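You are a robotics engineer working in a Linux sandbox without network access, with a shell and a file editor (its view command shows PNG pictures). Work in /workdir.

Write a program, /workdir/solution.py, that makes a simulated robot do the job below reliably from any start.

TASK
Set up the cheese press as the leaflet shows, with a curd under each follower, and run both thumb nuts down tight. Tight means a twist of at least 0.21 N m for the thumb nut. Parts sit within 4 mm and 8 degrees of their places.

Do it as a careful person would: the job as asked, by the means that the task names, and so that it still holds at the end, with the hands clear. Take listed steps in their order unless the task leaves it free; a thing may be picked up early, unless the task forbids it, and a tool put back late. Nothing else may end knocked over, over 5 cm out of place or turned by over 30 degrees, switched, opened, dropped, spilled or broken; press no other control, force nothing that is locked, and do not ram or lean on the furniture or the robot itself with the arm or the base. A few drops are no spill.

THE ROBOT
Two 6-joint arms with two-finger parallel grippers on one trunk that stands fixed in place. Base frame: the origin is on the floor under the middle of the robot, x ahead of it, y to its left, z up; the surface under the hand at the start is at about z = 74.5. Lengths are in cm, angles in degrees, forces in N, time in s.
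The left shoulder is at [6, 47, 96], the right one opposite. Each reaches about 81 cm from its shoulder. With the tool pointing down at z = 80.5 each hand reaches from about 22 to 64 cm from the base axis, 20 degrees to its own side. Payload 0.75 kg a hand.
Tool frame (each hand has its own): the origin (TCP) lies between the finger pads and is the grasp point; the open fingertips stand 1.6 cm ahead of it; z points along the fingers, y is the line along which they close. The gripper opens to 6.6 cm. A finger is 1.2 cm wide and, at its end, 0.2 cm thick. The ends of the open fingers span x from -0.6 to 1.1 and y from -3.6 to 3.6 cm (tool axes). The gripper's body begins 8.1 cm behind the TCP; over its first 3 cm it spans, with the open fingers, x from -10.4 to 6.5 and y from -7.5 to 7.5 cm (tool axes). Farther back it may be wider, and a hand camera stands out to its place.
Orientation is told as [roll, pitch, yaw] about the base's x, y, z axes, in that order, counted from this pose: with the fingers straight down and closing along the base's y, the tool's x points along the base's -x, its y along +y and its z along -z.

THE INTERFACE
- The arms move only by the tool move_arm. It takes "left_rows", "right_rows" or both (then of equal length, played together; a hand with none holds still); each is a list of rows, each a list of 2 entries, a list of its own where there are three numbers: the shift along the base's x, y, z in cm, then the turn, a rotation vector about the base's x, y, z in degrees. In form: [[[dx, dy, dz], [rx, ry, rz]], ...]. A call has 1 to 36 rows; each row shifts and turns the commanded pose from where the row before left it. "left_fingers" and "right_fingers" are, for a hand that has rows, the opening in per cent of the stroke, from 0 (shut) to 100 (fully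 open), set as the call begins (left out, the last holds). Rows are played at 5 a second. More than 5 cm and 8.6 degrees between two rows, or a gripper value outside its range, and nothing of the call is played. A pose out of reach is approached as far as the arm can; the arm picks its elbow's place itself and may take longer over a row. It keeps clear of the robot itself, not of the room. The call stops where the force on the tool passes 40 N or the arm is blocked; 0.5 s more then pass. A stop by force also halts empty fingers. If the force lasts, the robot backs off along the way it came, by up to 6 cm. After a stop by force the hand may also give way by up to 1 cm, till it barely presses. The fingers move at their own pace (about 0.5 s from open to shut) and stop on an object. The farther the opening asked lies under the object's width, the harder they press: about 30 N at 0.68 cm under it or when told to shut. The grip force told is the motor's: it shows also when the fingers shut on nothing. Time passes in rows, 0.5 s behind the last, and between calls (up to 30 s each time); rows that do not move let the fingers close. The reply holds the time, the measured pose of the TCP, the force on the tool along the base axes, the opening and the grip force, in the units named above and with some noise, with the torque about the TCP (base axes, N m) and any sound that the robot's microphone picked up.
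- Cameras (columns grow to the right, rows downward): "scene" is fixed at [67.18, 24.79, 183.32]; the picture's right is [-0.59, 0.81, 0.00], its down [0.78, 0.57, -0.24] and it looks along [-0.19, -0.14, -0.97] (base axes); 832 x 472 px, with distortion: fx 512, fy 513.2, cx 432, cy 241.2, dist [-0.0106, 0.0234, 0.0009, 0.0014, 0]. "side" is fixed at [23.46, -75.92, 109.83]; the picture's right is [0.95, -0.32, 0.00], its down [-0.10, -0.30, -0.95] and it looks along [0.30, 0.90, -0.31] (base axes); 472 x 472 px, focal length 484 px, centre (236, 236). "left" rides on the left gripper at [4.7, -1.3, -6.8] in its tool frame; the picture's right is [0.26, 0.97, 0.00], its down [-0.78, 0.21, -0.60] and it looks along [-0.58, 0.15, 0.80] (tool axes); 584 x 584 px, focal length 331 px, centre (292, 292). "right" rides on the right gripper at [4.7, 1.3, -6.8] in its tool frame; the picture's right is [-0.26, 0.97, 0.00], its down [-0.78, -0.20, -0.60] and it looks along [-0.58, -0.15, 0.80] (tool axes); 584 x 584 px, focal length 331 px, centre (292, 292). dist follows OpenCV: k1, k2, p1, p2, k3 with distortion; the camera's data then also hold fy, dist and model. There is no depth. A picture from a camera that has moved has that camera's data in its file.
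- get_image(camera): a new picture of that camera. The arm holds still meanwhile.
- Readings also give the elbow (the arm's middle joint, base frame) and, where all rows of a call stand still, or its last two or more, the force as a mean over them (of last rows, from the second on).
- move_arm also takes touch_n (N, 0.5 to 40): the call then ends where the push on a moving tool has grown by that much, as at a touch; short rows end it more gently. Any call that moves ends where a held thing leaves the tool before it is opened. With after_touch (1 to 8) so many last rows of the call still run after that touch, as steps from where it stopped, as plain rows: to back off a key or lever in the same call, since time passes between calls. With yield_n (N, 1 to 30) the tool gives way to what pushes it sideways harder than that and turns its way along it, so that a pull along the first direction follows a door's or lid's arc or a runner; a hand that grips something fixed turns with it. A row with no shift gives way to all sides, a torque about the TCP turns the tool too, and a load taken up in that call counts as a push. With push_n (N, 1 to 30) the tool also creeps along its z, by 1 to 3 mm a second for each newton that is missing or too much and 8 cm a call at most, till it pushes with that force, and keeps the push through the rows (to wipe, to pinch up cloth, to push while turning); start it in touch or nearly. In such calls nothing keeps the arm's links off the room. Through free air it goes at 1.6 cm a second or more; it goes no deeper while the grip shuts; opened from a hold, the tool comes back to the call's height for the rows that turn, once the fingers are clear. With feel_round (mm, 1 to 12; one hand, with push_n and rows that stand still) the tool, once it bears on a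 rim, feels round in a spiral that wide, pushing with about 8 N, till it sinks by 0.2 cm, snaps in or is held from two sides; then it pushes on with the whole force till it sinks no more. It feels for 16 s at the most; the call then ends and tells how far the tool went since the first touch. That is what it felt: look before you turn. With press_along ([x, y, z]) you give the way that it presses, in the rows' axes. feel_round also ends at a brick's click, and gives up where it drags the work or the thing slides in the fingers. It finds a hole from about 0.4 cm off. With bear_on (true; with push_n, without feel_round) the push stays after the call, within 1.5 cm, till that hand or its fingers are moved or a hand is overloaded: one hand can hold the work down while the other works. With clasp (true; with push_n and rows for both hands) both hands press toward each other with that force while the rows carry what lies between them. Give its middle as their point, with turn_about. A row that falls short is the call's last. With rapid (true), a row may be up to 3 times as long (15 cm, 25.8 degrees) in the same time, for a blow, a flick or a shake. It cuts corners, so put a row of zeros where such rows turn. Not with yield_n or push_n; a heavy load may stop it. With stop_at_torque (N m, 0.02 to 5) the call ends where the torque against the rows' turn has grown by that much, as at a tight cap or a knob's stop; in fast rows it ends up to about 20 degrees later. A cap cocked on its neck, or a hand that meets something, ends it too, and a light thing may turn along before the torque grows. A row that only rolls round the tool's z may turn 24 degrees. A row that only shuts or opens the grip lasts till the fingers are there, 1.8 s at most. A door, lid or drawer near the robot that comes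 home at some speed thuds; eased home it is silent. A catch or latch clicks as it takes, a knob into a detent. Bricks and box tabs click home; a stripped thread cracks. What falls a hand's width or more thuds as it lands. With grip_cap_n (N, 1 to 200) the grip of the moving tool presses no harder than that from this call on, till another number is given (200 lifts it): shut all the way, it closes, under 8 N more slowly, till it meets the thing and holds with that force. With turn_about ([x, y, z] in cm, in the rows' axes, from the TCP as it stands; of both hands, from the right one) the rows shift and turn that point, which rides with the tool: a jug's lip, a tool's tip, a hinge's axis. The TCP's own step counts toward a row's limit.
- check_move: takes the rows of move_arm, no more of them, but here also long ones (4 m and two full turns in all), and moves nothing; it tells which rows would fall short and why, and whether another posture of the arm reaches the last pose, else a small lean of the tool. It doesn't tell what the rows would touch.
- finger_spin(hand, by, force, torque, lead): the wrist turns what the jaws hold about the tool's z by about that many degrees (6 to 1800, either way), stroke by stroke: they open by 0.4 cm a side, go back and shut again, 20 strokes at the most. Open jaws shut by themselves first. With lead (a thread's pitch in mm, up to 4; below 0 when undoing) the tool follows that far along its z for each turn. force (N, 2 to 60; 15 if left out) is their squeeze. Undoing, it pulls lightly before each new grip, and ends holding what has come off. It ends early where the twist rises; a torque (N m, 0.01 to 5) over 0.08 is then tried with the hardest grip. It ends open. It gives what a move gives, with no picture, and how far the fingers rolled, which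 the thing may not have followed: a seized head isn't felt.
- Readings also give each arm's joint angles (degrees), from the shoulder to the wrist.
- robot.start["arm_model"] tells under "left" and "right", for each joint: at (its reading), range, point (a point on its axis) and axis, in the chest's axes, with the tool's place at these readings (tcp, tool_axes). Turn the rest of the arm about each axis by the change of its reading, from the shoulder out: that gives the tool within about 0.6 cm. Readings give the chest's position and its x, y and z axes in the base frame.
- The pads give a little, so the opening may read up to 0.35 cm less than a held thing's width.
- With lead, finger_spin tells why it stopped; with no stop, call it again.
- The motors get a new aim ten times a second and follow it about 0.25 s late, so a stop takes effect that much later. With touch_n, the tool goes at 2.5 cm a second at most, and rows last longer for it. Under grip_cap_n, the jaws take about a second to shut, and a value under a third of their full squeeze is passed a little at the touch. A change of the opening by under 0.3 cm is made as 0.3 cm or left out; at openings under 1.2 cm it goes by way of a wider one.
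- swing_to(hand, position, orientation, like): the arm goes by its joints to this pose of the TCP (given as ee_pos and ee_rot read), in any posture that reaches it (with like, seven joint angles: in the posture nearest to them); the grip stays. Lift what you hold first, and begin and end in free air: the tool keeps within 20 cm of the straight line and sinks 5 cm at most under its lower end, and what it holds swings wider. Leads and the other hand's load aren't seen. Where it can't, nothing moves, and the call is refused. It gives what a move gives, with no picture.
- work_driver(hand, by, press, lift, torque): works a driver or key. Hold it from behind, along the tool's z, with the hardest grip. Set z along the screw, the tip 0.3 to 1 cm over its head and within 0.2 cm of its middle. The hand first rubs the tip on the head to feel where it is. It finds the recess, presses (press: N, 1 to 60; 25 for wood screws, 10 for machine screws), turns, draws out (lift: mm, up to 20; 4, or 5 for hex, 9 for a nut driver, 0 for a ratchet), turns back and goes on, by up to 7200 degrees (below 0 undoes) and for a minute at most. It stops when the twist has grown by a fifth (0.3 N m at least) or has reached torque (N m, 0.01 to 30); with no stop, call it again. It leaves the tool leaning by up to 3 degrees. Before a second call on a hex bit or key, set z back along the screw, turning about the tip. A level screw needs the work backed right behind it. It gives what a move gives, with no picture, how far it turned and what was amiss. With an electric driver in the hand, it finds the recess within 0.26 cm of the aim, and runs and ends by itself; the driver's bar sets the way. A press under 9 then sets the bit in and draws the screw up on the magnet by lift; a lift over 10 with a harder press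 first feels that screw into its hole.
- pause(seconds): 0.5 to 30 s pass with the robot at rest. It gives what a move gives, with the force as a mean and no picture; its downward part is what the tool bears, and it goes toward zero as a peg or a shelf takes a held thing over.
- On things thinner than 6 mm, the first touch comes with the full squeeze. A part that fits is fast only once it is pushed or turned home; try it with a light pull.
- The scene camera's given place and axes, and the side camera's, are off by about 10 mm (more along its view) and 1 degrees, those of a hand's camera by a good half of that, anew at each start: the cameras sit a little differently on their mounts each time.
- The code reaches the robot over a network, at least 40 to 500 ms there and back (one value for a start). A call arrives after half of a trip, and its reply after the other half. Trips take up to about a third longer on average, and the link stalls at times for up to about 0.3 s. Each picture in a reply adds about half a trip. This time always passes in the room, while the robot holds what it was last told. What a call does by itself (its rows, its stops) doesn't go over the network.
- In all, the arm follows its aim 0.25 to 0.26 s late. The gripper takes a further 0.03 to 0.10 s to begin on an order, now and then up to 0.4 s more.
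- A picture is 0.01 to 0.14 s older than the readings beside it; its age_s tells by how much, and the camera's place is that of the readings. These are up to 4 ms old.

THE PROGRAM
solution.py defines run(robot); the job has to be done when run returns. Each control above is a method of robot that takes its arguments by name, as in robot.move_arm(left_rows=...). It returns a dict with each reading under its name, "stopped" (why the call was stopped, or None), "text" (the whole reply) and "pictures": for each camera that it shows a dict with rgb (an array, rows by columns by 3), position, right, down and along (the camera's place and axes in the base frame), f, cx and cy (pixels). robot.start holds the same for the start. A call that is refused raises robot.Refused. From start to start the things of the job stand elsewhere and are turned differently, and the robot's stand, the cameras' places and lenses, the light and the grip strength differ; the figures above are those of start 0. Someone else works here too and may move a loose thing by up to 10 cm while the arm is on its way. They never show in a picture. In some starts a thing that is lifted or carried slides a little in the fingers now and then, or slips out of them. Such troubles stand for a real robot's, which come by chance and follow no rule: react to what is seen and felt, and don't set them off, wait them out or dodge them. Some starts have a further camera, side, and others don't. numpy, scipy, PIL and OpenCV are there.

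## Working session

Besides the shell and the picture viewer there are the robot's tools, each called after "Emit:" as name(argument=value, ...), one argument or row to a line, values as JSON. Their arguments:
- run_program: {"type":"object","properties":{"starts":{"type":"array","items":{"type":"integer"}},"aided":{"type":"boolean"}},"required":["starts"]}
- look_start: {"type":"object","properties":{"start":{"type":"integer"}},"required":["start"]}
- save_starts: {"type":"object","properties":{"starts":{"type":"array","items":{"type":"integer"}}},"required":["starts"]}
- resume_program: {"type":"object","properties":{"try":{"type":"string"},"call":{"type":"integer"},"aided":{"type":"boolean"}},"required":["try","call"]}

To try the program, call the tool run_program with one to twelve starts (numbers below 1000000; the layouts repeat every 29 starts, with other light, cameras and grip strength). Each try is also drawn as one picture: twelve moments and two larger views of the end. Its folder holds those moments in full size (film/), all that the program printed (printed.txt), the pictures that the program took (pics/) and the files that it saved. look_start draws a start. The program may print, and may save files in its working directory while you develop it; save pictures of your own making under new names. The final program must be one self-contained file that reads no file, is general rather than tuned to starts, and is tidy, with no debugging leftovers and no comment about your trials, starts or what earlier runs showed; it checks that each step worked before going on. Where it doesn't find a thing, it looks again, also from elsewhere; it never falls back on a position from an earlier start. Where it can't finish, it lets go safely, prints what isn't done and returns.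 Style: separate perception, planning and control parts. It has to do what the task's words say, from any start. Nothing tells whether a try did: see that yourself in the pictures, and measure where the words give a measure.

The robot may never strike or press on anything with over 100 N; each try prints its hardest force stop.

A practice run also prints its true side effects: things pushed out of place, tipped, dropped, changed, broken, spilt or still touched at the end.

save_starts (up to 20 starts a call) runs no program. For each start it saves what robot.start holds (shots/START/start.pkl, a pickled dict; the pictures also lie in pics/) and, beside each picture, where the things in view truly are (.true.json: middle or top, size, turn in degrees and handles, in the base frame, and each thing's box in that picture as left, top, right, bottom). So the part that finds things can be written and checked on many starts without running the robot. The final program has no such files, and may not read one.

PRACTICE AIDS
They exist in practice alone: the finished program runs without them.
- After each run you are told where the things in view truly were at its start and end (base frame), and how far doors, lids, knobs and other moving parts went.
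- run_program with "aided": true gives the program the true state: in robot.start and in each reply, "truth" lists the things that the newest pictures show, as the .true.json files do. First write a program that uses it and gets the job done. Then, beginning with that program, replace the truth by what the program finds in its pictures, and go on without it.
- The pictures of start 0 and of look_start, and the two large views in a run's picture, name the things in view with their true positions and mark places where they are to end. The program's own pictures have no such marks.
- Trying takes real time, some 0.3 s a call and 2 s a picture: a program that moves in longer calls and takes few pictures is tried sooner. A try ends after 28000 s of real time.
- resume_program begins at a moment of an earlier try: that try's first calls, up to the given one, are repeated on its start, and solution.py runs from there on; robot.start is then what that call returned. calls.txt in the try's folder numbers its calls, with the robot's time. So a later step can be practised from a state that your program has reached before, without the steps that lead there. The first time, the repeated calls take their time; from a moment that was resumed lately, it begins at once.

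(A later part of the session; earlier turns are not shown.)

Emit:
run_program(
  starts=[46,56,54,33,30,32,47,48,49,50,53,57],
  aided=true,
)

```text
start 46: the program crashed; ended at 54 s after 27 calls; force stops 0; side effects: none; picture: runs/034_start46/film.png
truly, at the start (base frame, cm): cheese press base middle [54.5, 1.0, 83.3], turned 176.0 degrees; whey pan middle [68.8, 36.2, 76.2], turned 27.0 degrees; cheese mold middle [47.6, 46.8, 78.5], turned -31.0 degrees; cheese curd middle [50.6, -18.8, 77.5], turned 30.0 degrees; follower middle [37.1, -12.9, 77.3], turned -136.0 degrees; cheese mold middle [47.9, 29.7, 78.5], turned 175.0 degrees; cheese curd middle [57.3, -38.6, 77.2], turned 168.0 degrees; follower middle [36.4, -23.6, 76.7], turned -105.0 degrees; press bar middle [63.8, -24.0, 77.1], turned -90.0 degrees; press spring middle [52.3, 39.1, 77.0], turned 147.0 degrees; press spring middle [35.9, 23.8, 76.0], turned -100.0 degrees; thumb nut middle [47.2, -25.9, 76.3], turned 74.0 degrees; thumb nut middle [45.7, -36.9, 76.3], turned 143.0 degrees; second cheese press parts board middle [53.5, -24.0, 75.4], turned -90.0 degrees; first cheese press parts board middle [53.5, 34.0, 75.6], turned -90.0 degrees
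truly, at the end (base frame, cm): cheese press base middle [54.5, 1.0, 83.3], turned 176.0 degrees; whey pan middle [68.8, 36.2, 76.2], turned 27.0 degrees; cheese mold middle [47.6, 46.8, 78.5], turned -31.0 degrees; cheese curd middle [50.6, -18.8, 77.5], turned 30.0 degrees; follower middle [37.1, -12.9, 77.3], turned -136.0 degrees; cheese mold middle [47.9, 29.7, 78.5], turned 175.0 degrees; cheese curd middle [57.3, -38.6, 77.2], turned 168.0 degrees; follower middle [36.4, -23.6, 76.7], turned -105.0 degrees; press bar middle [63.8, -24.0, 77.1], turned -90.0 degrees; press spring middle [52.3, 39.1, 77.0], turned 147.0 degrees; press spring middle [35.9, 23.8, 76.0], turned -100.0 degrees; thumb nut middle [47.2, -25.9, 76.3], turned 74.0 degrees; thumb nut middle [45.7, -36.9, 76.3], turned 143.0 degrees; first cheese press parts board middle [53.5, 34.0, 75.6], turned -90.0 degrees; second cheese press parts board middle [53.5, -24.0, 75.4], turned -90.0 degrees; cheese press leaflet middle [79.0, 2.4, 87.8], turned -90.0 degrees
y
    self.rig.play({arm: arm.through([arm.told, arm.eye.told_joints(pose)], 3.6) for arm, pose in zip(arms, poses)})
    ~~~~~~~~~~~~~^^^^^^^^^^^^^^^^^^^^^^^^^^^^^^^^^^^^^^^^^^^^^^^^^^^^^^^^^^^^^^^^^^^^^^^^^^^^^^^^^^^^^^^^^^^^^^^^^^
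  File "solution.py", line 2369, in g
    if after: after(r, memo, *a, **k)
              ~~~~~^^^^^^^^^^^^^^^^^^
  File "solution.py", line 2389, in _play_after
    if not free or norm(arm.tool.p - t.p) > 0.45: dbg("    play %s %s rows %d free %s at %s off %s F %s" % (_tag(), arm.hand, len(path), free, arm.tool.p, arm.tool.p - t.p, rig.reply.get(arm.hand + "_contact_force")))
                                                  ~~~^^^^^^^^^^^^^^^^^^^^^^^^^^^^^^^^^^^^^^^^^^^^^^^^^^^^^^^^^^^^^^^^^^^^^^^^^^^^^^^^^^^^^^^^^^^^^^^^^^^^^^^^^^^^^^^^^^^^^^^^^^^^^^^^^^^^^^^^^^^^^^^^^^^^^^^^^^^^^^^^^^^^
  File "solution.py", line 2332, in dbg
    def dbg(*a): print(*a, file=_LOGF, flush=True)
                 ~~~~~^^^^^^^^^^^^^^^^^^^^^^^^^^^^
TypeError: print() got an unexpected keyword argument 'file'

During handling of the above exception, another exception occurred:

Traceback (most recent call last):
  File "solution.py", line 2435, in run
    except Exception: dbg("\n".join(l for l in _tb.format_exc().splitlines() if "File" in l and " in g" not in l or not l.startswith(" "))); print(_tb.format_exc().splitlines()[-1])
                      ~~~^^^^^^^^^^^^^^^^^^^^^^^^^^^^^^^^^^^^^^^^^^^^^^^^^^^^^^^^^^^^^^^^^^^^^^^^^^^^^^^^^^^^^^^^^^^^^^^^^^^^^^^^^^^^^^^^^^
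  File "solution.py", line 2332, in dbg
    def dbg(*a): print(*a, file=_LOGF, flush=True)
                 ~~~~~^^^^^^^^^^^^^^^^^^^^^^^^^^^^
TypeError: print() got an unexpected keyword argument 'file'

During handling of the above exception, another exception occurred:

Traceback (most recent call last):
  File "solution.py", line 2437, in run
    dbg("real s", round(_time.time() - t0), "cpu", round(_time.process_time()), "sim", SPY.time, "pics", SPY.pics)
    ~~~^^^^^^^^^^^^^^^^^^^^^^^^^^^^^^^^^^^^^^^^^^^^^^^^^^^^^^^^^^^^^^^^^^^^^^^^^^^^^^^^^^^^^^^^^^^^^^^^^^^^^^^^^^^
  File "solution.py", line 2332, in dbg
    def dbg(*a): print(*a, file=_LOGF, flush=True)
                 ~~~~~^^^^^^^^^^^^^^^^^^^^^^^^^^^^
TypeError: print() got an unexpected keyword argument 'file'

start 56: the program crashed; ended at 75 s after 41 calls; force stops 0; side effects: none; picture: runs/034_start56/film.png
truly, at the start (base frame, cm): cheese press base middle [52.3, 9.2, 83.3], turned 0.0 degrees; whey pan middle [61.0, 39.3, 76.3], turned -88.0 degrees; cheese mold middle [50.5, 52.3, 78.5], turned -98.0 degrees; cheese curd middle [55.5, -10.5, 77.5], turned -90.0 degrees; follower middle [34.9, -13.1, 76.7], turned -148.0 degrees; cheese mold middle [48.1, 39.1, 78.5], turned 101.0 degrees; cheese curd middle [53.6, -22.4, 77.5], turned 26.0 degrees; follower middle [46.2, -13.4, 77.7], turned -174.0 degrees; press bar middle [63.8, -19.0, 77.1], turned -90.0 degrees; press spring middle [52.2, 22.6, 75.4], turned -175.0 degrees; press spring middle [43.2, 23.0, 75.4], turned 3.0 degrees; thumb nut middle [56.9, -29.7, 76.3], turned 88.0 degrees; thumb nut middle [47.7, -30.1, 76.3], turned 50.0 degrees; second cheese press parts board middle [53.5, -19.0, 75.4], turned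 -90.0 degrees
truly, at the end (base frame, cm): cheese press base middle [52.3, 9.2, 83.3], turned 0.0 degrees; whey pan middle [61.0, 39.3, 76.3], turned -88.0 degrees; cheese mold middle [50.5, 52.3, 78.5], turned -98.0 degrees; cheese curd middle [55.5, -10.5, 77.5], turned -90.0 degrees; follower middle [34.9, -13.1, 76.7], turned -148.0 degrees; cheese mold middle [48.1, 39.1, 78.5], turned 101.0 degrees; cheese curd middle [53.6, -22.4, 77.5], turned 26.0 degrees; follower middle [46.2, -13.4, 77.7], turned -174.0 degrees; press bar middle [63.8, -19.0, 77.1], turned -90.0 degrees; press spring middle [52.2, 22.6, 75.4], turned -175.0 degrees; press spring middle [43.2, 23.0, 75.4], turned 3.0 degrees; thumb nut middle [56.9, -29.7, 76.3], turned 88.0 degrees; thumb nut middle [47.7, -30.1, 76.3], turned 50.0 degrees; first cheese press parts board middle [53.5, 39.1, 75.6], turned -88.0 degrees; second cheese press parts board middle [53.5, -19.0, 75.4], turned -90.0 degrees; cheese press leaflet middle [80.1, 9.3, 87.8], turned -89.0 degrees
~^^^^^^^^^^^^^^^^^^^^^^^^^^^^^^^^^^^^^^^^^^^^^^^^^^^^^^^^^^^^^^^^^
  File "solution.py", line 2430, in <lambda>
    _main = _G.get("experiment", lambda job: job.do())
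                                             ~~~~~~^^
  File "solution.py", line 2302, in do
    self.get_bearings()
    ~~~~~~~~~~~~~~~~~^^
  File "solution.py", line 2368, in g
    r = f(*a, **k)
  File "solution.py", line 2227, in get_bearings
    if calibrate(views) > 60:
       ~~~~~~~~~^^^^^^^
  File "solution.py", line 2369, in g
    if after: after(r, memo, *a, **k)
              ~~~~~^^^^^^^^^^^^^^^^^^
  File "solution.py", line 2401, in <lambda>
    _wrap(_G, "calibrate", lambda r, m, views: (dbg("calibrate", r), _dump([_light(v) for v in views], "survey_%d.pkl" % len(SPY.log))))
                                                ~~~^^^^^^^^^^^^^^^^
  File "solution.py", line 2332, in dbg
    def dbg(*a): print(*a, file=_LOGF, flush=True)
                 ~~~~~^^^^^^^^^^^^^^^^^^^^^^^^^^^^
TypeError: print() got an unexpected keyword argument 'file'

During handling of the above exception, another exception occurred:

Traceback (most recent call last):
  File "solution.py", line 2435, in run
    except Exception: dbg("\n".join(l for l in _tb.format_exc().splitlines() if "File" in l and " in g" not in l or not l.startswith(" "))); print(_tb.format_exc().splitlines()[-1])
                      ~~~^^^^^^^^^^^^^^^^^^^^^^^^^^^^^^^^^^^^^^^^^^^^^^^^^^^^^^^^^^^^^^^^^^^^^^^^^^^^^^^^^^^^^^^^^^^^^^^^^^^^^^^^^^^^^^^^^^
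  File "solution.py", line 2332, in dbg
    def dbg(*a): print(*a, file=_LOGF, flush=True)
                 ~~~~~^^^^^^^^^^^^^^^^^^^^^^^^^^^^
TypeError: print() got an unexpected keyword argument 'file'

During handling of the above exception, another exception occurred:

Traceback (most recent call last):
  File "solution.py", line 2437, in run
    dbg("real s", round(_time.time() - t0), "cpu", round(_time.process_time()), "sim", SPY.time, "pics", SPY.pics)
    ~~~^^^^^^^^^^^^^^^^^^^^^^^^^^^^^^^^^^^^^^^^^^^^^^^^^^^^^^^^^^^^^^^^^^^^^^^^^^^^^^^^^^^^^^^^^^^^^^^^^^^^^^^^^^^
  File "solution.py", line 2332, in dbg
    def dbg(*a): print(*a, file=_LOGF, flush=True)
                 ~~~~~^^^^^^^^^^^^^^^^^^^^^^^^^^^^
TypeError: print() got an unexpected keyword argument 'file'

start 54: the program crashed; ended at 18 s after 9 calls; force stops 0; side effects: none; picture: runs/034_start54/film.png
truly, at the start (base frame, cm): cheese press base middle [55.2, 8.4, 83.3], turned 168.0 degrees; whey pan middle [61.4, 34.5, 76.3], turned -90.0 degrees; cheese mold middle [56.6, 47.2, 78.5], turned 175.0 degrees; cheese curd middle [55.5, -15.5, 77.5], turned -90.0 degrees; follower middle [47.8, -11.4, 77.7], turned -1.0 degrees; cheese mold middle [48.3, 39.0, 78.5], turned -80.0 degrees; cheese curd middle [55.5, -24.5, 77.5], turned -90.0 degrees; follower middle [36.0, -18.4, 76.7], turned -92.0 degrees; press bar middle [63.8, -24.0, 77.1], turned -90.0 degrees; press spring middle [65.2, 23.7, 77.0], turned -100.0 degrees; press spring middle [37.5, 25.2, 76.0], turned 51.0 degrees; thumb nut middle [55.5, -33.0, 76.3], turned -90.0 degrees; thumb nut middle [42.3, -34.9, 76.3], turned -19.0 degrees; second cheese press parts board middle [53.5, -24.0, 75.4],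 turned -90.0 degrees
truly, at the end (base frame, cm): cheese press base middle [55.2, 8.4, 83.3], turned 168.0 degrees; whey pan middle [61.4, 34.5, 76.3], turned -90.0 degrees; cheese mold middle [56.6, 47.2, 78.5], turned 175.0 degrees; cheese curd middle [55.5, -15.5, 77.5], turned -90.0 degrees; follower middle [47.8, -11.4, 77.7], turned -1.0 degrees; cheese mold middle [48.3, 39.0, 78.5], turned -80.0 degrees; cheese curd middle [55.5, -24.5, 77.5], turned -90.0 degrees; follower middle [36.0, -18.4, 76.7], turned -92.0 degrees; press bar middle [63.8, -24.0, 77.1], turned -90.0 degrees; press spring middle [65.2, 23.7, 77.0], turned -100.0 degrees; press spring middle [37.5, 25.2, 76.0], turned 51.0 degrees; thumb nut middle [55.5, -33.0, 76.3], turned -90.0 degrees; thumb nut middle [42.3, -34.9, 76.3], turned -19.0 degrees; second cheese press parts board middle [53.5, -24.0, 75.4], turned -90.0 degrees
y
    self.rig.play({arm: arm.through([arm.told, arm.eye.told_joints(pose)], 3.6) for arm, pose in zip(arms, poses)})
    ~~~~~~~~~~~~~^^^^^^^^^^^^^^^^^^^^^^^^^^^^^^^^^^^^^^^^^^^^^^^^^^^^^^^^^^^^^^^^^^^^^^^^^^^^^^^^^^^^^^^^^^^^^^^^^^
  File "solution.py", line 2369, in g
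    if after: after(r, memo, *a, **k)
              ~~~~~^^^^^^^^^^^^^^^^^^
  File "solution.py", line 2389, in _play_after
    if not free or norm(arm.tool.p - t.p) > 0.45: dbg("    play %s %s rows %d free %s at %s off %s F %s" % (_tag(), arm.hand, len(path), free, arm.tool.p, arm.tool.p - t.p, rig.reply.get(arm.hand + "_contact_force")))
                                                  ~~~^^^^^^^^^^^^^^^^^^^^^^^^^^^^^^^^^^^^^^^^^^^^^^^^^^^^^^^^^^^^^^^^^^^^^^^^^^^^^^^^^^^^^^^^^^^^^^^^^^^^^^^^^^^^^^^^^^^^^^^^^^^^^^^^^^^^^^^^^^^^^^^^^^^^^^^^^^^^^^^^^^^^
  File "solution.py", line 2332, in dbg
    def dbg(*a): print(*a, file=_LOGF, flush=True)
                 ~~~~~^^^^^^^^^^^^^^^^^^^^^^^^^^^^
TypeError: print() got an unexpected keyword argument 'file'

During handling of the above exception, another exception occurred:

Traceback (most recent call last):
  File "solution.py", line 2435, in run
    except Exception: dbg("\n".join(l for l in _tb.format_exc().splitlines() if "File" in l and " in g" not in l or not l.startswith(" "))); print(_tb.format_exc().splitlines()[-1])
                      ~~~^^^^^^^^^^^^^^^^^^^^^^^^^^^^^^^^^^^^^^^^^^^^^^^^^^^^^^^^^^^^^^^^^^^^^^^^^^^^^^^^^^^^^^^^^^^^^^^^^^^^^^^^^^^^^^^^^^
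  File "solution.py", line 2332, in dbg
    def dbg(*a): print(*a, file=_LOGF, flush=True)
                 ~~~~~^^^^^^^^^^^^^^^^^^^^^^^^^^^^
TypeError: print() got an unexpected keyword argument 'file'

During handling of the above exception, another exception occurred:

Traceback (most recent call last):
  File "solution.py", line 2437, in run
    dbg("real s", round(_time.time() - t0), "cpu", round(_time.process_time()), "sim", SPY.time, "pics", SPY.pics)
    ~~~^^^^^^^^^^^^^^^^^^^^^^^^^^^^^^^^^^^^^^^^^^^^^^^^^^^^^^^^^^^^^^^^^^^^^^^^^^^^^^^^^^^^^^^^^^^^^^^^^^^^^^^^^^^
  File "solution.py", line 2332, in dbg
    def dbg(*a): print(*a, file=_LOGF, flush=True)
                 ~~~~~^^^^^^^^^^^^^^^^^^^^^^^^^^^^
TypeError: print() got an unexpected keyword argument 'file'

start 33: the program crashed; ended at 81 s after 41 calls; force stops 0; side effects: none; picture: runs/034_start33/film.png
truly, at the start (base frame, cm): cheese press base middle [51.2, 5.6, 83.3], turned -21.0 degrees; whey pan middle [68.3, 37.4, 76.2], turned 104.0 degrees; cheese mold middle [48.3, 45.7, 78.5], turned 121.0 degrees; cheese curd middle [52.8, -11.3, 77.5], turned 120.0 degrees; follower middle [44.4, -24.3, 77.7], turned 178.0 degrees; cheese mold middle [50.0, 29.5, 78.5], turned 176.0 degrees; cheese curd middle [52.8, -23.2, 77.5], turned -137.0 degrees; follower middle [34.8, -11.8, 76.7], turned -22.0 degrees; press bar middle [65.9, -34.7, 76.5], turned 101.0 degrees; press spring middle [52.5, 20.9, 77.0], turned 12.0 degrees; press spring middle [36.8, 26.3, 75.4], turned 95.0 degrees; thumb nut middle [53.5, -34.1, 76.3], turned 93.0 degrees; thumb nut middle [43.3, -34.8, 76.3], turned 94.0 degrees; second cheese press parts board middle [52.6, -23.0, 75.4], turned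 -89.0 degrees
truly, at the end (base frame, cm): cheese press base middle [51.2, 5.6, 83.3], turned -21.0 degrees; whey pan middle [68.3, 37.4, 76.2], turned 104.0 degrees; cheese mold middle [48.3, 45.7, 78.5], turned 121.0 degrees; cheese curd middle [52.8, -11.3, 77.5], turned 120.0 degrees; follower middle [44.4, -24.3, 77.7], turned 178.0 degrees; cheese mold middle [50.0, 29.5, 78.5], turned 176.0 degrees; cheese curd middle [52.8, -23.2, 77.5], turned -137.0 degrees; follower middle [34.8, -11.8, 76.7], turned -22.0 degrees; press bar middle [65.9, -34.7, 76.5], turned 101.0 degrees; press spring middle [52.5, 20.9, 77.0], turned 12.0 degrees; press spring middle [36.8, 26.3, 75.4], turned 95.0 degrees; thumb nut middle [53.5, -34.1, 76.3], turned 93.0 degrees; thumb nut middle [43.3, -34.8, 76.3], turned 94.0 degrees; second cheese press parts board middle [52.6, -23.0, 75.4], turned -89.0 degrees; first cheese press parts board middle [53.5, 34.0, 75.6], turned -90.0 degrees; cheese press leaflet middle [79.6, 5.0, 87.8], turned -90.0 degrees
~^^^^^^^^^^^^^^^^^^^^^^^^^^^^^^^^^^^^^^^^^^^^^^^^^^^^^^^^^^^^^^^^^
  File "solution.py", line 2430, in <lambda>
    _main = _G.get("experiment", lambda job: job.do())
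                                             ~~~~~~^^
  File "solution.py", line 2302, in do
    self.get_bearings()
    ~~~~~~~~~~~~~~~~~^^
  File "solution.py", line 2368, in g
    r = f(*a, **k)
  File "solution.py", line 2227, in get_bearings
    if calibrate(views) > 60:
       ~~~~~~~~~^^^^^^^
  File "solution.py", line 2369, in g
    if after: after(r, memo, *a, **k)
              ~~~~~^^^^^^^^^^^^^^^^^^
  File "solution.py", line 2401, in <lambda>
    _wrap(_G, "calibrate", lambda r, m, views: (dbg("calibrate", r), _dump([_light(v) for v in views], "survey_%d.pkl" % len(SPY.log))))
                                                ~~~^^^^^^^^^^^^^^^^
  File "solution.py", line 2332, in dbg
    def dbg(*a): print(*a, file=_LOGF, flush=True)
                 ~~~~~^^^^^^^^^^^^^^^^^^^^^^^^^^^^
TypeError: print() got an unexpected keyword argument 'file'

During handling of the above exception, another exception occurred:

Traceback (most recent call last):
  File "solution.py", line 2435, in run
    except Exception: dbg("\n".join(l for l in _tb.format_exc().splitlines() if "File" in l and " in g" not in l or not l.startswith(" "))); print(_tb.format_exc().splitlines()[-1])
                      ~~~^^^^^^^^^^^^^^^^^^^^^^^^^^^^^^^^^^^^^^^^^^^^^^^^^^^^^^^^^^^^^^^^^^^^^^^^^^^^^^^^^^^^^^^^^^^^^^^^^^^^^^^^^^^^^^^^^^
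  File "solution.py", line 2332, in dbg
    def dbg(*a): print(*a, file=_LOGF, flush=True)
                 ~~~~~^^^^^^^^^^^^^^^^^^^^^^^^^^^^
TypeError: print() got an unexpected keyword argument 'file'

During handling of the above exception, another exception occurred:

Traceback (most recent call last):
  File "solution.py", line 2437, in run
    dbg("real s", round(_time.time() - t0), "cpu", round(_time.process_time()), "sim", SPY.time, "pics", SPY.pics)
    ~~~^^^^^^^^^^^^^^^^^^^^^^^^^^^^^^^^^^^^^^^^^^^^^^^^^^^^^^^^^^^^^^^^^^^^^^^^^^^^^^^^^^^^^^^^^^^^^^^^^^^^^^^^^^^
  File "solution.py", line 2332, in dbg
    def dbg(*a): print(*a, file=_LOGF, flush=True)
                 ~~~~~^^^^^^^^^^^^^^^^^^^^^^^^^^^^
TypeError: print() got an unexpected keyword argument 'file'

start 30: the program crashed; ended at 19 s after 9 calls; force stops 0; side effects: none; picture: runs/034_start30/film.png
truly, at the start (base frame, cm): cheese press base middle [45.1, 4.8, 83.3], turned -76.0 degrees; whey pan middle [64.5, 42.9, 76.3], turned 1.0 degrees; cheese mold middle [51.2, 49.0, 78.2], turned 93.0 degrees; cheese curd middle [55.2, -16.8, 77.5], turned -93.0 degrees; follower middle [38.3, -14.8, 77.5], turned 165.0 degrees; cheese mold middle [48.7, 37.6, 78.5], turned -109.0 degrees; cheese curd middle [54.8, -25.8, 77.5], turned -93.0 degrees; follower middle [47.6, -19.5, 77.7], turned -83.0 degrees; press bar middle [63.1, -25.6, 77.1], turned -93.0 degrees; press spring middle [47.7, 20.6, 77.0], turned -150.0 degrees; press spring middle [35.7, 23.1, 76.0], turned 160.0 degrees; thumb nut middle [54.4, -32.6, 76.3], turned -146.0 degrees; thumb nut middle [37.5, -27.9, 75.7], turned -91.0 degrees; second cheese press parts board middle [52.9, -25.2, 75.4],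 turned -93.0 degrees; first cheese press parts board middle [53.5, 34.0, 75.6], turned -90.0 degrees
truly, at the end (base frame, cm): cheese press base middle [45.1, 4.8, 83.3], turned -76.0 degrees; whey pan middle [64.5, 42.9, 76.3], turned 1.0 degrees; cheese mold middle [51.2, 49.0, 78.2], turned 93.0 degrees; cheese curd middle [55.2, -16.8, 77.5], turned -93.0 degrees; follower middle [38.3, -14.8, 77.5], turned 165.0 degrees; cheese mold middle [48.7, 37.6, 78.5], turned -109.0 degrees; cheese curd middle [54.8, -25.8, 77.5], turned -93.0 degrees; follower middle [47.6, -19.5, 77.7], turned -83.0 degrees; press bar middle [63.1, -25.6, 77.1], turned -93.0 degrees; press spring middle [47.7, 20.6, 77.0], turned -150.0 degrees; press spring middle [35.7, 23.1, 76.0], turned 160.0 degrees; thumb nut middle [54.4, -32.6, 76.3], turned -146.0 degrees; thumb nut middle [37.5, -27.9, 75.7], turned -91.0 degrees; second cheese press parts board middle [52.9, -25.2, 75.4], turned -93.0 degrees; first cheese press parts board middle [53.5, 34.0, 75.6], turned -90.0 degrees
y
    self.rig.play({arm: arm.through([arm.told, arm.eye.told_joints(pose)], 3.6) for arm, pose in zip(arms, poses)})
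    ~~~~~~~~~~~~~^^^^^^^^^^^^^^^^^^^^^^^^^^^^^^^^^^^^^^^^^^^^^^^^^^^^^^^^^^^^^^^^^^^^^^^^^^^^^^^^^^^^^^^^^^^^^^^^^^
  File "solution.py", line 2369, in g
    if after: after(r, memo, *a, **k)
              ~~~~~^^^^^^^^^^^^^^^^^^
  File "solution.py", line 2389, in _play_after
    if not free or norm(arm.tool.p - t.p) > 0.45: dbg("    play %s %s rows %d free %s at %s off %s F %s" % (_tag(), arm.hand, len(path), free, arm.tool.p, arm.tool.p - t.p, rig.reply.get(arm.hand + "_contact_force")))
                                                  ~~~^^^^^^^^^^^^^^^^^^^^^^^^^^^^^^^^^^^^^^^^^^^^^^^^^^^^^^^^^^^^^^^^^^^^^^^^^^^^^^^^^^^^^^^^^^^^^^^^^^^^^^^^^^^^^^^^^^^^^^^^^^^^^^^^^^^^^^^^^^^^^^^^^^^^^^^^^^^^^^^^^^^^
  File "solution.py", line 2332, in dbg
    def dbg(*a): print(*a, file=_LOGF, flush=True)
                 ~~~~~^^^^^^^^^^^^^^^^^^^^^^^^^^^^
TypeError: print() got an unexpected keyword argument 'file'

During handling of the above exception, another exception occurred:

Traceback (most recent call last):
  File "solution.py", line 2435, in run
    except Exception: dbg("\n".join(l for l in _tb.format_exc().splitlines() if "File" in l and " in g" not in l or not l.startswith(" "))); print(_tb.format_exc().splitlines()[-1])
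                      ~~~^^^^^^^^^^^^^^^^^^^^^^^^^^^^^^^^^^^^^^^^^^^^^^^^^^^^^^^^^^^^^^^^^^^^^^^^^^^^^^^^^^^^^^^^^^^^^^^^^^^^^^^^^^^^^^^^^^
  File "solution.py", line 2332, in dbg
    def dbg(*a): print(*a, file=_LOGF, flush=True)
                 ~~~~~^^^^^^^^^^^^^^^^^^^^^^^^^^^^
TypeError: print() got an unexpected keyword argument 'file'

During handling of the above exception, another exception occurred:

Traceback (most recent call last):
  File "solution.py", line 2437, in run
    dbg("real s", round(_time.time() - t0), "cpu", round(_time.process_time()), "sim", SPY.time, "pics", SPY.pics)
    ~~~^^^^^^^^^^^^^^^^^^^^^^^^^^^^^^^^^^^^^^^^^^^^^^^^^^^^^^^^^^^^^^^^^^^^^^^^^^^^^^^^^^^^^^^^^^^^^^^^^^^^^^^^^^^
  File "solution.py", line 2332, in dbg
    def dbg(*a): print(*a, file=_LOGF, flush=True)
                 ~~~~~^^^^^^^^^^^^^^^^^^^^^^^^^^^^
TypeError: print() got an unexpected keyword argument 'file'

start 32: the program crashed; ended at 74 s after 41 calls; force stops 0; side effects: none; picture: runs/034_start32/film.png
truly, at the start (base frame, cm): cheese press base middle [55.6, 4.9, 83.3], turned 72.0 degrees; whey pan middle [64.2, 38.6, 76.3], turned -168.0 degrees; cheese mold middle [50.3, 40.3, 78.5], turned 89.0 degrees; cheese curd middle [53.5, -16.4, 77.5], turned 115.0 degrees; follower middle [43.1, -16.6, 77.7], turned -90.0 degrees; cheese mold middle [57.2, 25.8, 78.5], turned -46.0 degrees; cheese curd middle [55.0, -31.2, 77.5], turned 97.0 degrees; follower middle [35.4, -12.0, 76.7], turned -124.0 degrees; press bar middle [63.8, -24.0, 77.1], turned -90.0 degrees; press spring middle [54.9, 48.6, 76.0], turned 52.0 degrees; press spring middle [40.2, 26.7, 77.0], turned 8.0 degrees; thumb nut middle [55.0, -38.4, 75.8], turned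 70.0 degrees; thumb nut middle [40.4, -31.2, 76.3], turned 145.0 degrees; second cheese press parts board middle [53.5, -24.0, 75.4], turned -90.0 degrees
truly, at the end (base frame, cm): cheese press base middle [55.6, 4.9, 83.3], turned 72.0 degrees; whey pan middle [64.2, 38.6, 76.3], turned -168.0 degrees; cheese mold middle [50.3, 40.3, 78.5], turned 89.0 degrees; cheese curd middle [53.5, -16.4, 77.5], turned 115.0 degrees; follower middle [43.1, -16.6, 77.7], turned -90.0 degrees; cheese mold middle [57.2, 25.8, 78.5], turned -46.0 degrees; cheese curd middle [55.0, -31.2, 77.5], turned 97.0 degrees; follower middle [35.4, -12.0, 76.7], turned -124.0 degrees; press bar middle [63.8, -24.0, 77.1], turned -90.0 degrees; press spring middle [54.9, 48.6, 76.0], turned 52.0 degrees; press spring middle [40.2, 26.7, 77.0], turned 8.0 degrees; thumb nut middle [55.0, -38.4, 75.8], turned 70.0 degrees; thumb nut middle [40.4, -31.2, 76.3], turned 145.0 degrees; second cheese press parts board middle [53.5, -24.0, 75.4], turned -90.0 degrees; first cheese press parts board middle [53.5, 34.0, 75.6], turned -90.0 degrees; cheese press leaflet middle [79.5, 5.0, 87.8], turned -90.0 degrees
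~^^^^^^^^^^^^^^^^^^^^^^^^^^^^^^^^^^^^^^^^^^^^^^^^^^^^^^^^^^^^^^^^^
  File "solution.py", line 2430, in <lambda>
    _main = _G.get("experiment", lambda job: job.do())
                                             ~~~~~~^^
  File "solution.py", line 2302, in do
    self.get_bearings()
    ~~~~~~~~~~~~~~~~~^^
  File "solution.py", line 2368, in g
    r = f(*a, **k)
  File "solution.py", line 2227, in get_bearings
    if calibrate(views) > 60:
       ~~~~~~~~~^^^^^^^
  File "solution.py", line 2369, in g
    if after: after(r, memo, *a, **k)
              ~~~~~^^^^^^^^^^^^^^^^^^
  File "solution.py", line 2401, in <lambda>
    _wrap(_G, "calibrate", lambda r, m, views: (dbg("calibrate", r), _dump([_light(v) for v in views], "survey_%d.pkl" % len(SPY.log))))
                                                ~~~^^^^^^^^^^^^^^^^
  File "solution.py", line 2332, in dbg
    def dbg(*a): print(*a, file=_LOGF, flush=True)
                 ~~~~~^^^^^^^^^^^^^^^^^^^^^^^^^^^^
TypeError: print() got an unexpected keyword argument 'file'

During handling of the above exception, another exception occurred:

Traceback (most recent call last):
  File "solution.py", line 2435, in run
    except Exception: dbg("\n".join(l for l in _tb.format_exc().splitlines() if "File" in l and " in g" not in l or not l.startswith(" "))); print(_tb.format_exc().splitlines()[-1])
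                      ~~~^^^^^^^^^^^^^^^^^^^^^^^^^^^^^^^^^^^^^^^^^^^^^^^^^^^^^^^^^^^^^^^^^^^^^^^^^^^^^^^^^^^^^^^^^^^^^^^^^^^^^^^^^^^^^^^^^^
  File "solution.py", line 2332, in dbg
    def dbg(*a): print(*a, file=_LOGF, flush=True)
                 ~~~~~^^^^^^^^^^^^^^^^^^^^^^^^^^^^
TypeError: print() got an unexpected keyword argument 'file'

During handling of the above exception, another exception occurred:

Traceback (most recent call last):
  File "solution.py", line 2437, in run
    dbg("real s", round(_time.time() - t0), "cpu", round(_time.process_time()), "sim", SPY.time, "pics", SPY.pics)
    ~~~^^^^^^^^^^^^^^^^^^^^^^^^^^^^^^^^^^^^^^^^^^^^^^^^^^^^^^^^^^^^^^^^^^^^^^^^^^^^^^^^^^^^^^^^^^^^^^^^^^^^^^^^^^^
  File "solution.py", line 2332, in dbg
    def dbg(*a): print(*a, file=_LOGF, flush=True)
                 ~~~~~^^^^^^^^^^^^^^^^^^^^^^^^^^^^
TypeError: print() got an unexpected keyword argument 'file'

start 47: the program crashed; ended at 17 s after 9 calls; force stops 0; side effects: none; picture: runs/034_start47/film.png
truly, at the start (base frame, cm): cheese press base middle [52.7, 5.7, 83.3], turned -93.0 degrees; whey pan middle [65.2, 37.9, 76.3], turned 77.0 degrees; cheese mold middle [49.1, 42.4, 78.5], turned -88.0 degrees; cheese curd middle [55.5, -15.5, 77.5], turned -90.0 degrees; follower middle [45.9, -12.1, 77.7], turned 137.0 degrees; cheese mold middle [49.4, 32.4, 78.5], turned -88.0 degrees; cheese curd middle [55.5, -24.5, 77.5], turned -90.0 degrees; follower middle [35.3, -14.9, 76.7], turned -118.0 degrees; press bar middle [63.8, -24.0, 77.1], turned -90.0 degrees; press spring middle [65.9, 23.3, 77.0], turned -161.0 degrees; press spring middle [41.5, 22.5, 77.0], turned -88.0 degrees; thumb nut middle [68.7, -31.6, 75.5],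 turned 83.0 degrees; thumb nut middle [43.3, -33.1, 76.3], turned 103.0 degrees; second cheese press parts board middle [53.5, -24.0, 75.4], turned -90.0 degrees; first cheese press parts board middle [52.9, 34.0, 75.6], turned -88.0 degrees
truly, at the end (base frame, cm): cheese press base middle [52.7, 5.7, 83.3], turned -93.0 degrees; whey pan middle [65.2, 37.9, 76.3], turned 77.0 degrees; cheese mold middle [49.1, 42.4, 78.5], turned -88.0 degrees; cheese curd middle [55.5, -15.5, 77.5], turned -90.0 degrees; follower middle [45.9, -12.1, 77.7], turned 137.0 degrees; cheese mold middle [49.4, 32.4, 78.5], turned -88.0 degrees; cheese curd middle [55.5, -24.5, 77.5], turned -90.0 degrees; follower middle [35.3, -14.9, 76.7], turned -118.0 degrees; press bar middle [63.8, -24.0, 77.1], turned -90.0 degrees; press spring middle [65.9, 23.3, 77.0], turned -161.0 degrees; press spring middle [41.5, 22.5, 77.0], turned -88.0 degrees; thumb nut middle [68.7, -31.6, 75.5], turned 83.0 degrees; thumb nut middle [43.3, -33.1, 76.3], turned 103.0 degrees; second cheese press parts board middle [53.5, -24.0, 75.4], turned -90.0 degrees; first cheese press parts board middle [52.9, 34.0, 75.6], turned -88.0 degrees
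y
    self.rig.play({arm: arm.through([arm.told, arm.eye.told_joints(pose)], 3.6) for arm, pose in zip(arms, poses)})
    ~~~~~~~~~~~~~^^^^^^^^^^^^^^^^^^^^^^^^^^^^^^^^^^^^^^^^^^^^^^^^^^^^^^^^^^^^^^^^^^^^^^^^^^^^^^^^^^^^^^^^^^^^^^^^^^
  File "solution.py", line 2369, in g
    if after: after(r, memo, *a, **k)
              ~~~~~^^^^^^^^^^^^^^^^^^
  File "solution.py", line 2389, in _play_after
    if not free or norm(arm.tool.p - t.p) > 0.45: dbg("    play %s %s rows %d free %s at %s off %s F %s" % (_tag(), arm.hand, len(path), free, arm.tool.p, arm.tool.p - t.p, rig.reply.get(arm.hand + "_contact_force")))
                                                  ~~~^^^^^^^^^^^^^^^^^^^^^^^^^^^^^^^^^^^^^^^^^^^^^^^^^^^^^^^^^^^^^^^^^^^^^^^^^^^^^^^^^^^^^^^^^^^^^^^^^^^^^^^^^^^^^^^^^^^^^^^^^^^^^^^^^^^^^^^^^^^^^^^^^^^^^^^^^^^^^^^^^^^^
  File "solution.py", line 2332, in dbg
    def dbg(*a): print(*a, file=_LOGF, flush=True)
                 ~~~~~^^^^^^^^^^^^^^^^^^^^^^^^^^^^
TypeError: print() got an unexpected keyword argument 'file'

During handling of the above exception, another exception occurred:

Traceback (most recent call last):
  File "solution.py", line 2435, in run
    except Exception: dbg("\n".join(l for l in _tb.format_exc().splitlines() if "File" in l and " in g" not in l or not l.startswith(" "))); print(_tb.format_exc().splitlines()[-1])
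                      ~~~^^^^^^^^^^^^^^^^^^^^^^^^^^^^^^^^^^^^^^^^^^^^^^^^^^^^^^^^^^^^^^^^^^^^^^^^^^^^^^^^^^^^^^^^^^^^^^^^^^^^^^^^^^^^^^^^^^
  File "solution.py", line 2332, in dbg
    def dbg(*a): print(*a, file=_LOGF, flush=True)
                 ~~~~~^^^^^^^^^^^^^^^^^^^^^^^^^^^^
TypeError: print() got an unexpected keyword argument 'file'

During handling of the above exception, another exception occurred:

Traceback (most recent call last):
  File "solution.py", line 2437, in run
    dbg("real s", round(_time.time() - t0), "cpu", round(_time.process_time()), "sim", SPY.time, "pics", SPY.pics)
    ~~~^^^^^^^^^^^^^^^^^^^^^^^^^^^^^^^^^^^^^^^^^^^^^^^^^^^^^^^^^^^^^^^^^^^^^^^^^^^^^^^^^^^^^^^^^^^^^^^^^^^^^^^^^^^
  File "solution.py", line 2332, in dbg
    def dbg(*a): print(*a, file=_LOGF, flush=True)
                 ~~~~~^^^^^^^^^^^^^^^^^^^^^^^^^^^^
TypeError: print() got an unexpected keyword argument 'file'

start 48: the program crashed; ended at 19 s after 9 calls; force stops 0; side effects: none; picture: runs/034_start48/film.png
truly, at the start (base frame, cm): cheese press base middle [44.7, -0.4, 83.3], turned 6.0 degrees; whey pan middle [64.3, 35.6, 76.3], turned 156.0 degrees; cheese mold middle [57.8, 49.9, 78.0], turned -147.0 degrees; cheese curd middle [55.0, -15.4, 77.5], turned -89.0 degrees; follower middle [41.3, -13.8, 77.7], turned -77.0 degrees; cheese mold middle [47.6, 37.2, 78.5], turned -38.0 degrees; cheese curd middle [55.2, -24.4, 77.5], turned -89.0 degrees; follower middle [42.2, -22.4, 77.7], turned -38.0 degrees; press bar middle [63.5, -23.7, 77.1], turned -89.0 degrees; press spring middle [54.8, 22.8, 77.0], turned 88.0 degrees; press spring middle [44.5, 27.6, 77.0], turned -87.0 degrees; thumb nut middle [54.4, -30.7, 76.3], turned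 113.0 degrees; thumb nut middle [38.6, -34.0, 75.8], turned -125.0 degrees; second cheese press parts board middle [53.2, -24.0, 75.4], turned -89.0 degrees; first cheese press parts board middle [53.2, 33.8, 75.6], turned -88.0 degrees
truly, at the end (base frame, cm): cheese press base middle [44.7, -0.4, 83.3], turned 6.0 degrees; whey pan middle [64.3, 35.6, 76.3], turned 156.0 degrees; cheese mold middle [57.8, 49.9, 78.0], turned -147.0 degrees; cheese curd middle [55.0, -15.4, 77.5], turned -89.0 degrees; follower middle [41.3, -13.8, 77.7], turned -77.0 degrees; cheese mold middle [47.6, 37.2, 78.5], turned -38.0 degrees; cheese curd middle [55.2, -24.4, 77.5], turned -89.0 degrees; follower middle [42.2, -22.4, 77.7], turned -38.0 degrees; press bar middle [63.5, -23.7, 77.1], turned -89.0 degrees; press spring middle [54.8, 22.8, 77.0], turned 88.0 degrees; press spring middle [44.5, 27.6, 77.0], turned -87.0 degrees; thumb nut middle [54.4, -30.7, 76.3], turned 113.0 degrees; thumb nut middle [38.6, -34.0, 75.8], turned -125.0 degrees; second cheese press parts board middle [53.2, -24.0, 75.4], turned -89.0 degrees; first cheese press parts board middle [53.2, 33.8, 75.6], turned -88.0 degrees
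y
    self.rig.play({arm: arm.through([arm.told, arm.eye.told_joints(pose)], 3.6) for arm, pose in zip(arms, poses)})
    ~~~~~~~~~~~~~^^^^^^^^^^^^^^^^^^^^^^^^^^^^^^^^^^^^^^^^^^^^^^^^^^^^^^^^^^^^^^^^^^^^^^^^^^^^^^^^^^^^^^^^^^^^^^^^^^
  File "solution.py", line 2369, in g
    if after: after(r, memo, *a, **k)
              ~~~~~^^^^^^^^^^^^^^^^^^
  File "solution.py", line 2389, in _play_after
    if not free or norm(arm.tool.p - t.p) > 0.45: dbg("    play %s %s rows %d free %s at %s off %s F %s" % (_tag(), arm.hand, len(path), free, arm.tool.p, arm.tool.p - t.p, rig.reply.get(arm.hand + "_contact_force")))
                                                  ~~~^^^^^^^^^^^^^^^^^^^^^^^^^^^^^^^^^^^^^^^^^^^^^^^^^^^^^^^^^^^^^^^^^^^^^^^^^^^^^^^^^^^^^^^^^^^^^^^^^^^^^^^^^^^^^^^^^^^^^^^^^^^^^^^^^^^^^^^^^^^^^^^^^^^^^^^^^^^^^^^^^^^^
  File "solution.py", line 2332, in dbg
    def dbg(*a): print(*a, file=_LOGF, flush=True)
                 ~~~~~^^^^^^^^^^^^^^^^^^^^^^^^^^^^
TypeError: print() got an unexpected keyword argument 'file'

During handling of the above exception, another exception occurred:

Traceback (most recent call last):
  File "solution.py", line 2435, in run
    except Exception: dbg("\n".join(l for l in _tb.format_exc().splitlines() if "File" in l and " in g" not in l or not l.startswith(" "))); print(_tb.format_exc().splitlines()[-1])
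                      ~~~^^^^^^^^^^^^^^^^^^^^^^^^^^^^^^^^^^^^^^^^^^^^^^^^^^^^^^^^^^^^^^^^^^^^^^^^^^^^^^^^^^^^^^^^^^^^^^^^^^^^^^^^^^^^^^^^^^
  File "solution.py", line 2332, in dbg
    def dbg(*a): print(*a, file=_LOGF, flush=True)
                 ~~~~~^^^^^^^^^^^^^^^^^^^^^^^^^^^^
TypeError: print() got an unexpected keyword argument 'file'

During handling of the above exception, another exception occurred:

Traceback (most recent call last):
  File "solution.py", line 2437, in run
    dbg("real s", round(_time.time() - t0), "cpu", round(_time.process_time()), "sim", SPY.time, "pics", SPY.pics)
    ~~~^^^^^^^^^^^^^^^^^^^^^^^^^^^^^^^^^^^^^^^^^^^^^^^^^^^^^^^^^^^^^^^^^^^^^^^^^^^^^^^^^^^^^^^^^^^^^^^^^^^^^^^^^^^
  File "solution.py", line 2332, in dbg
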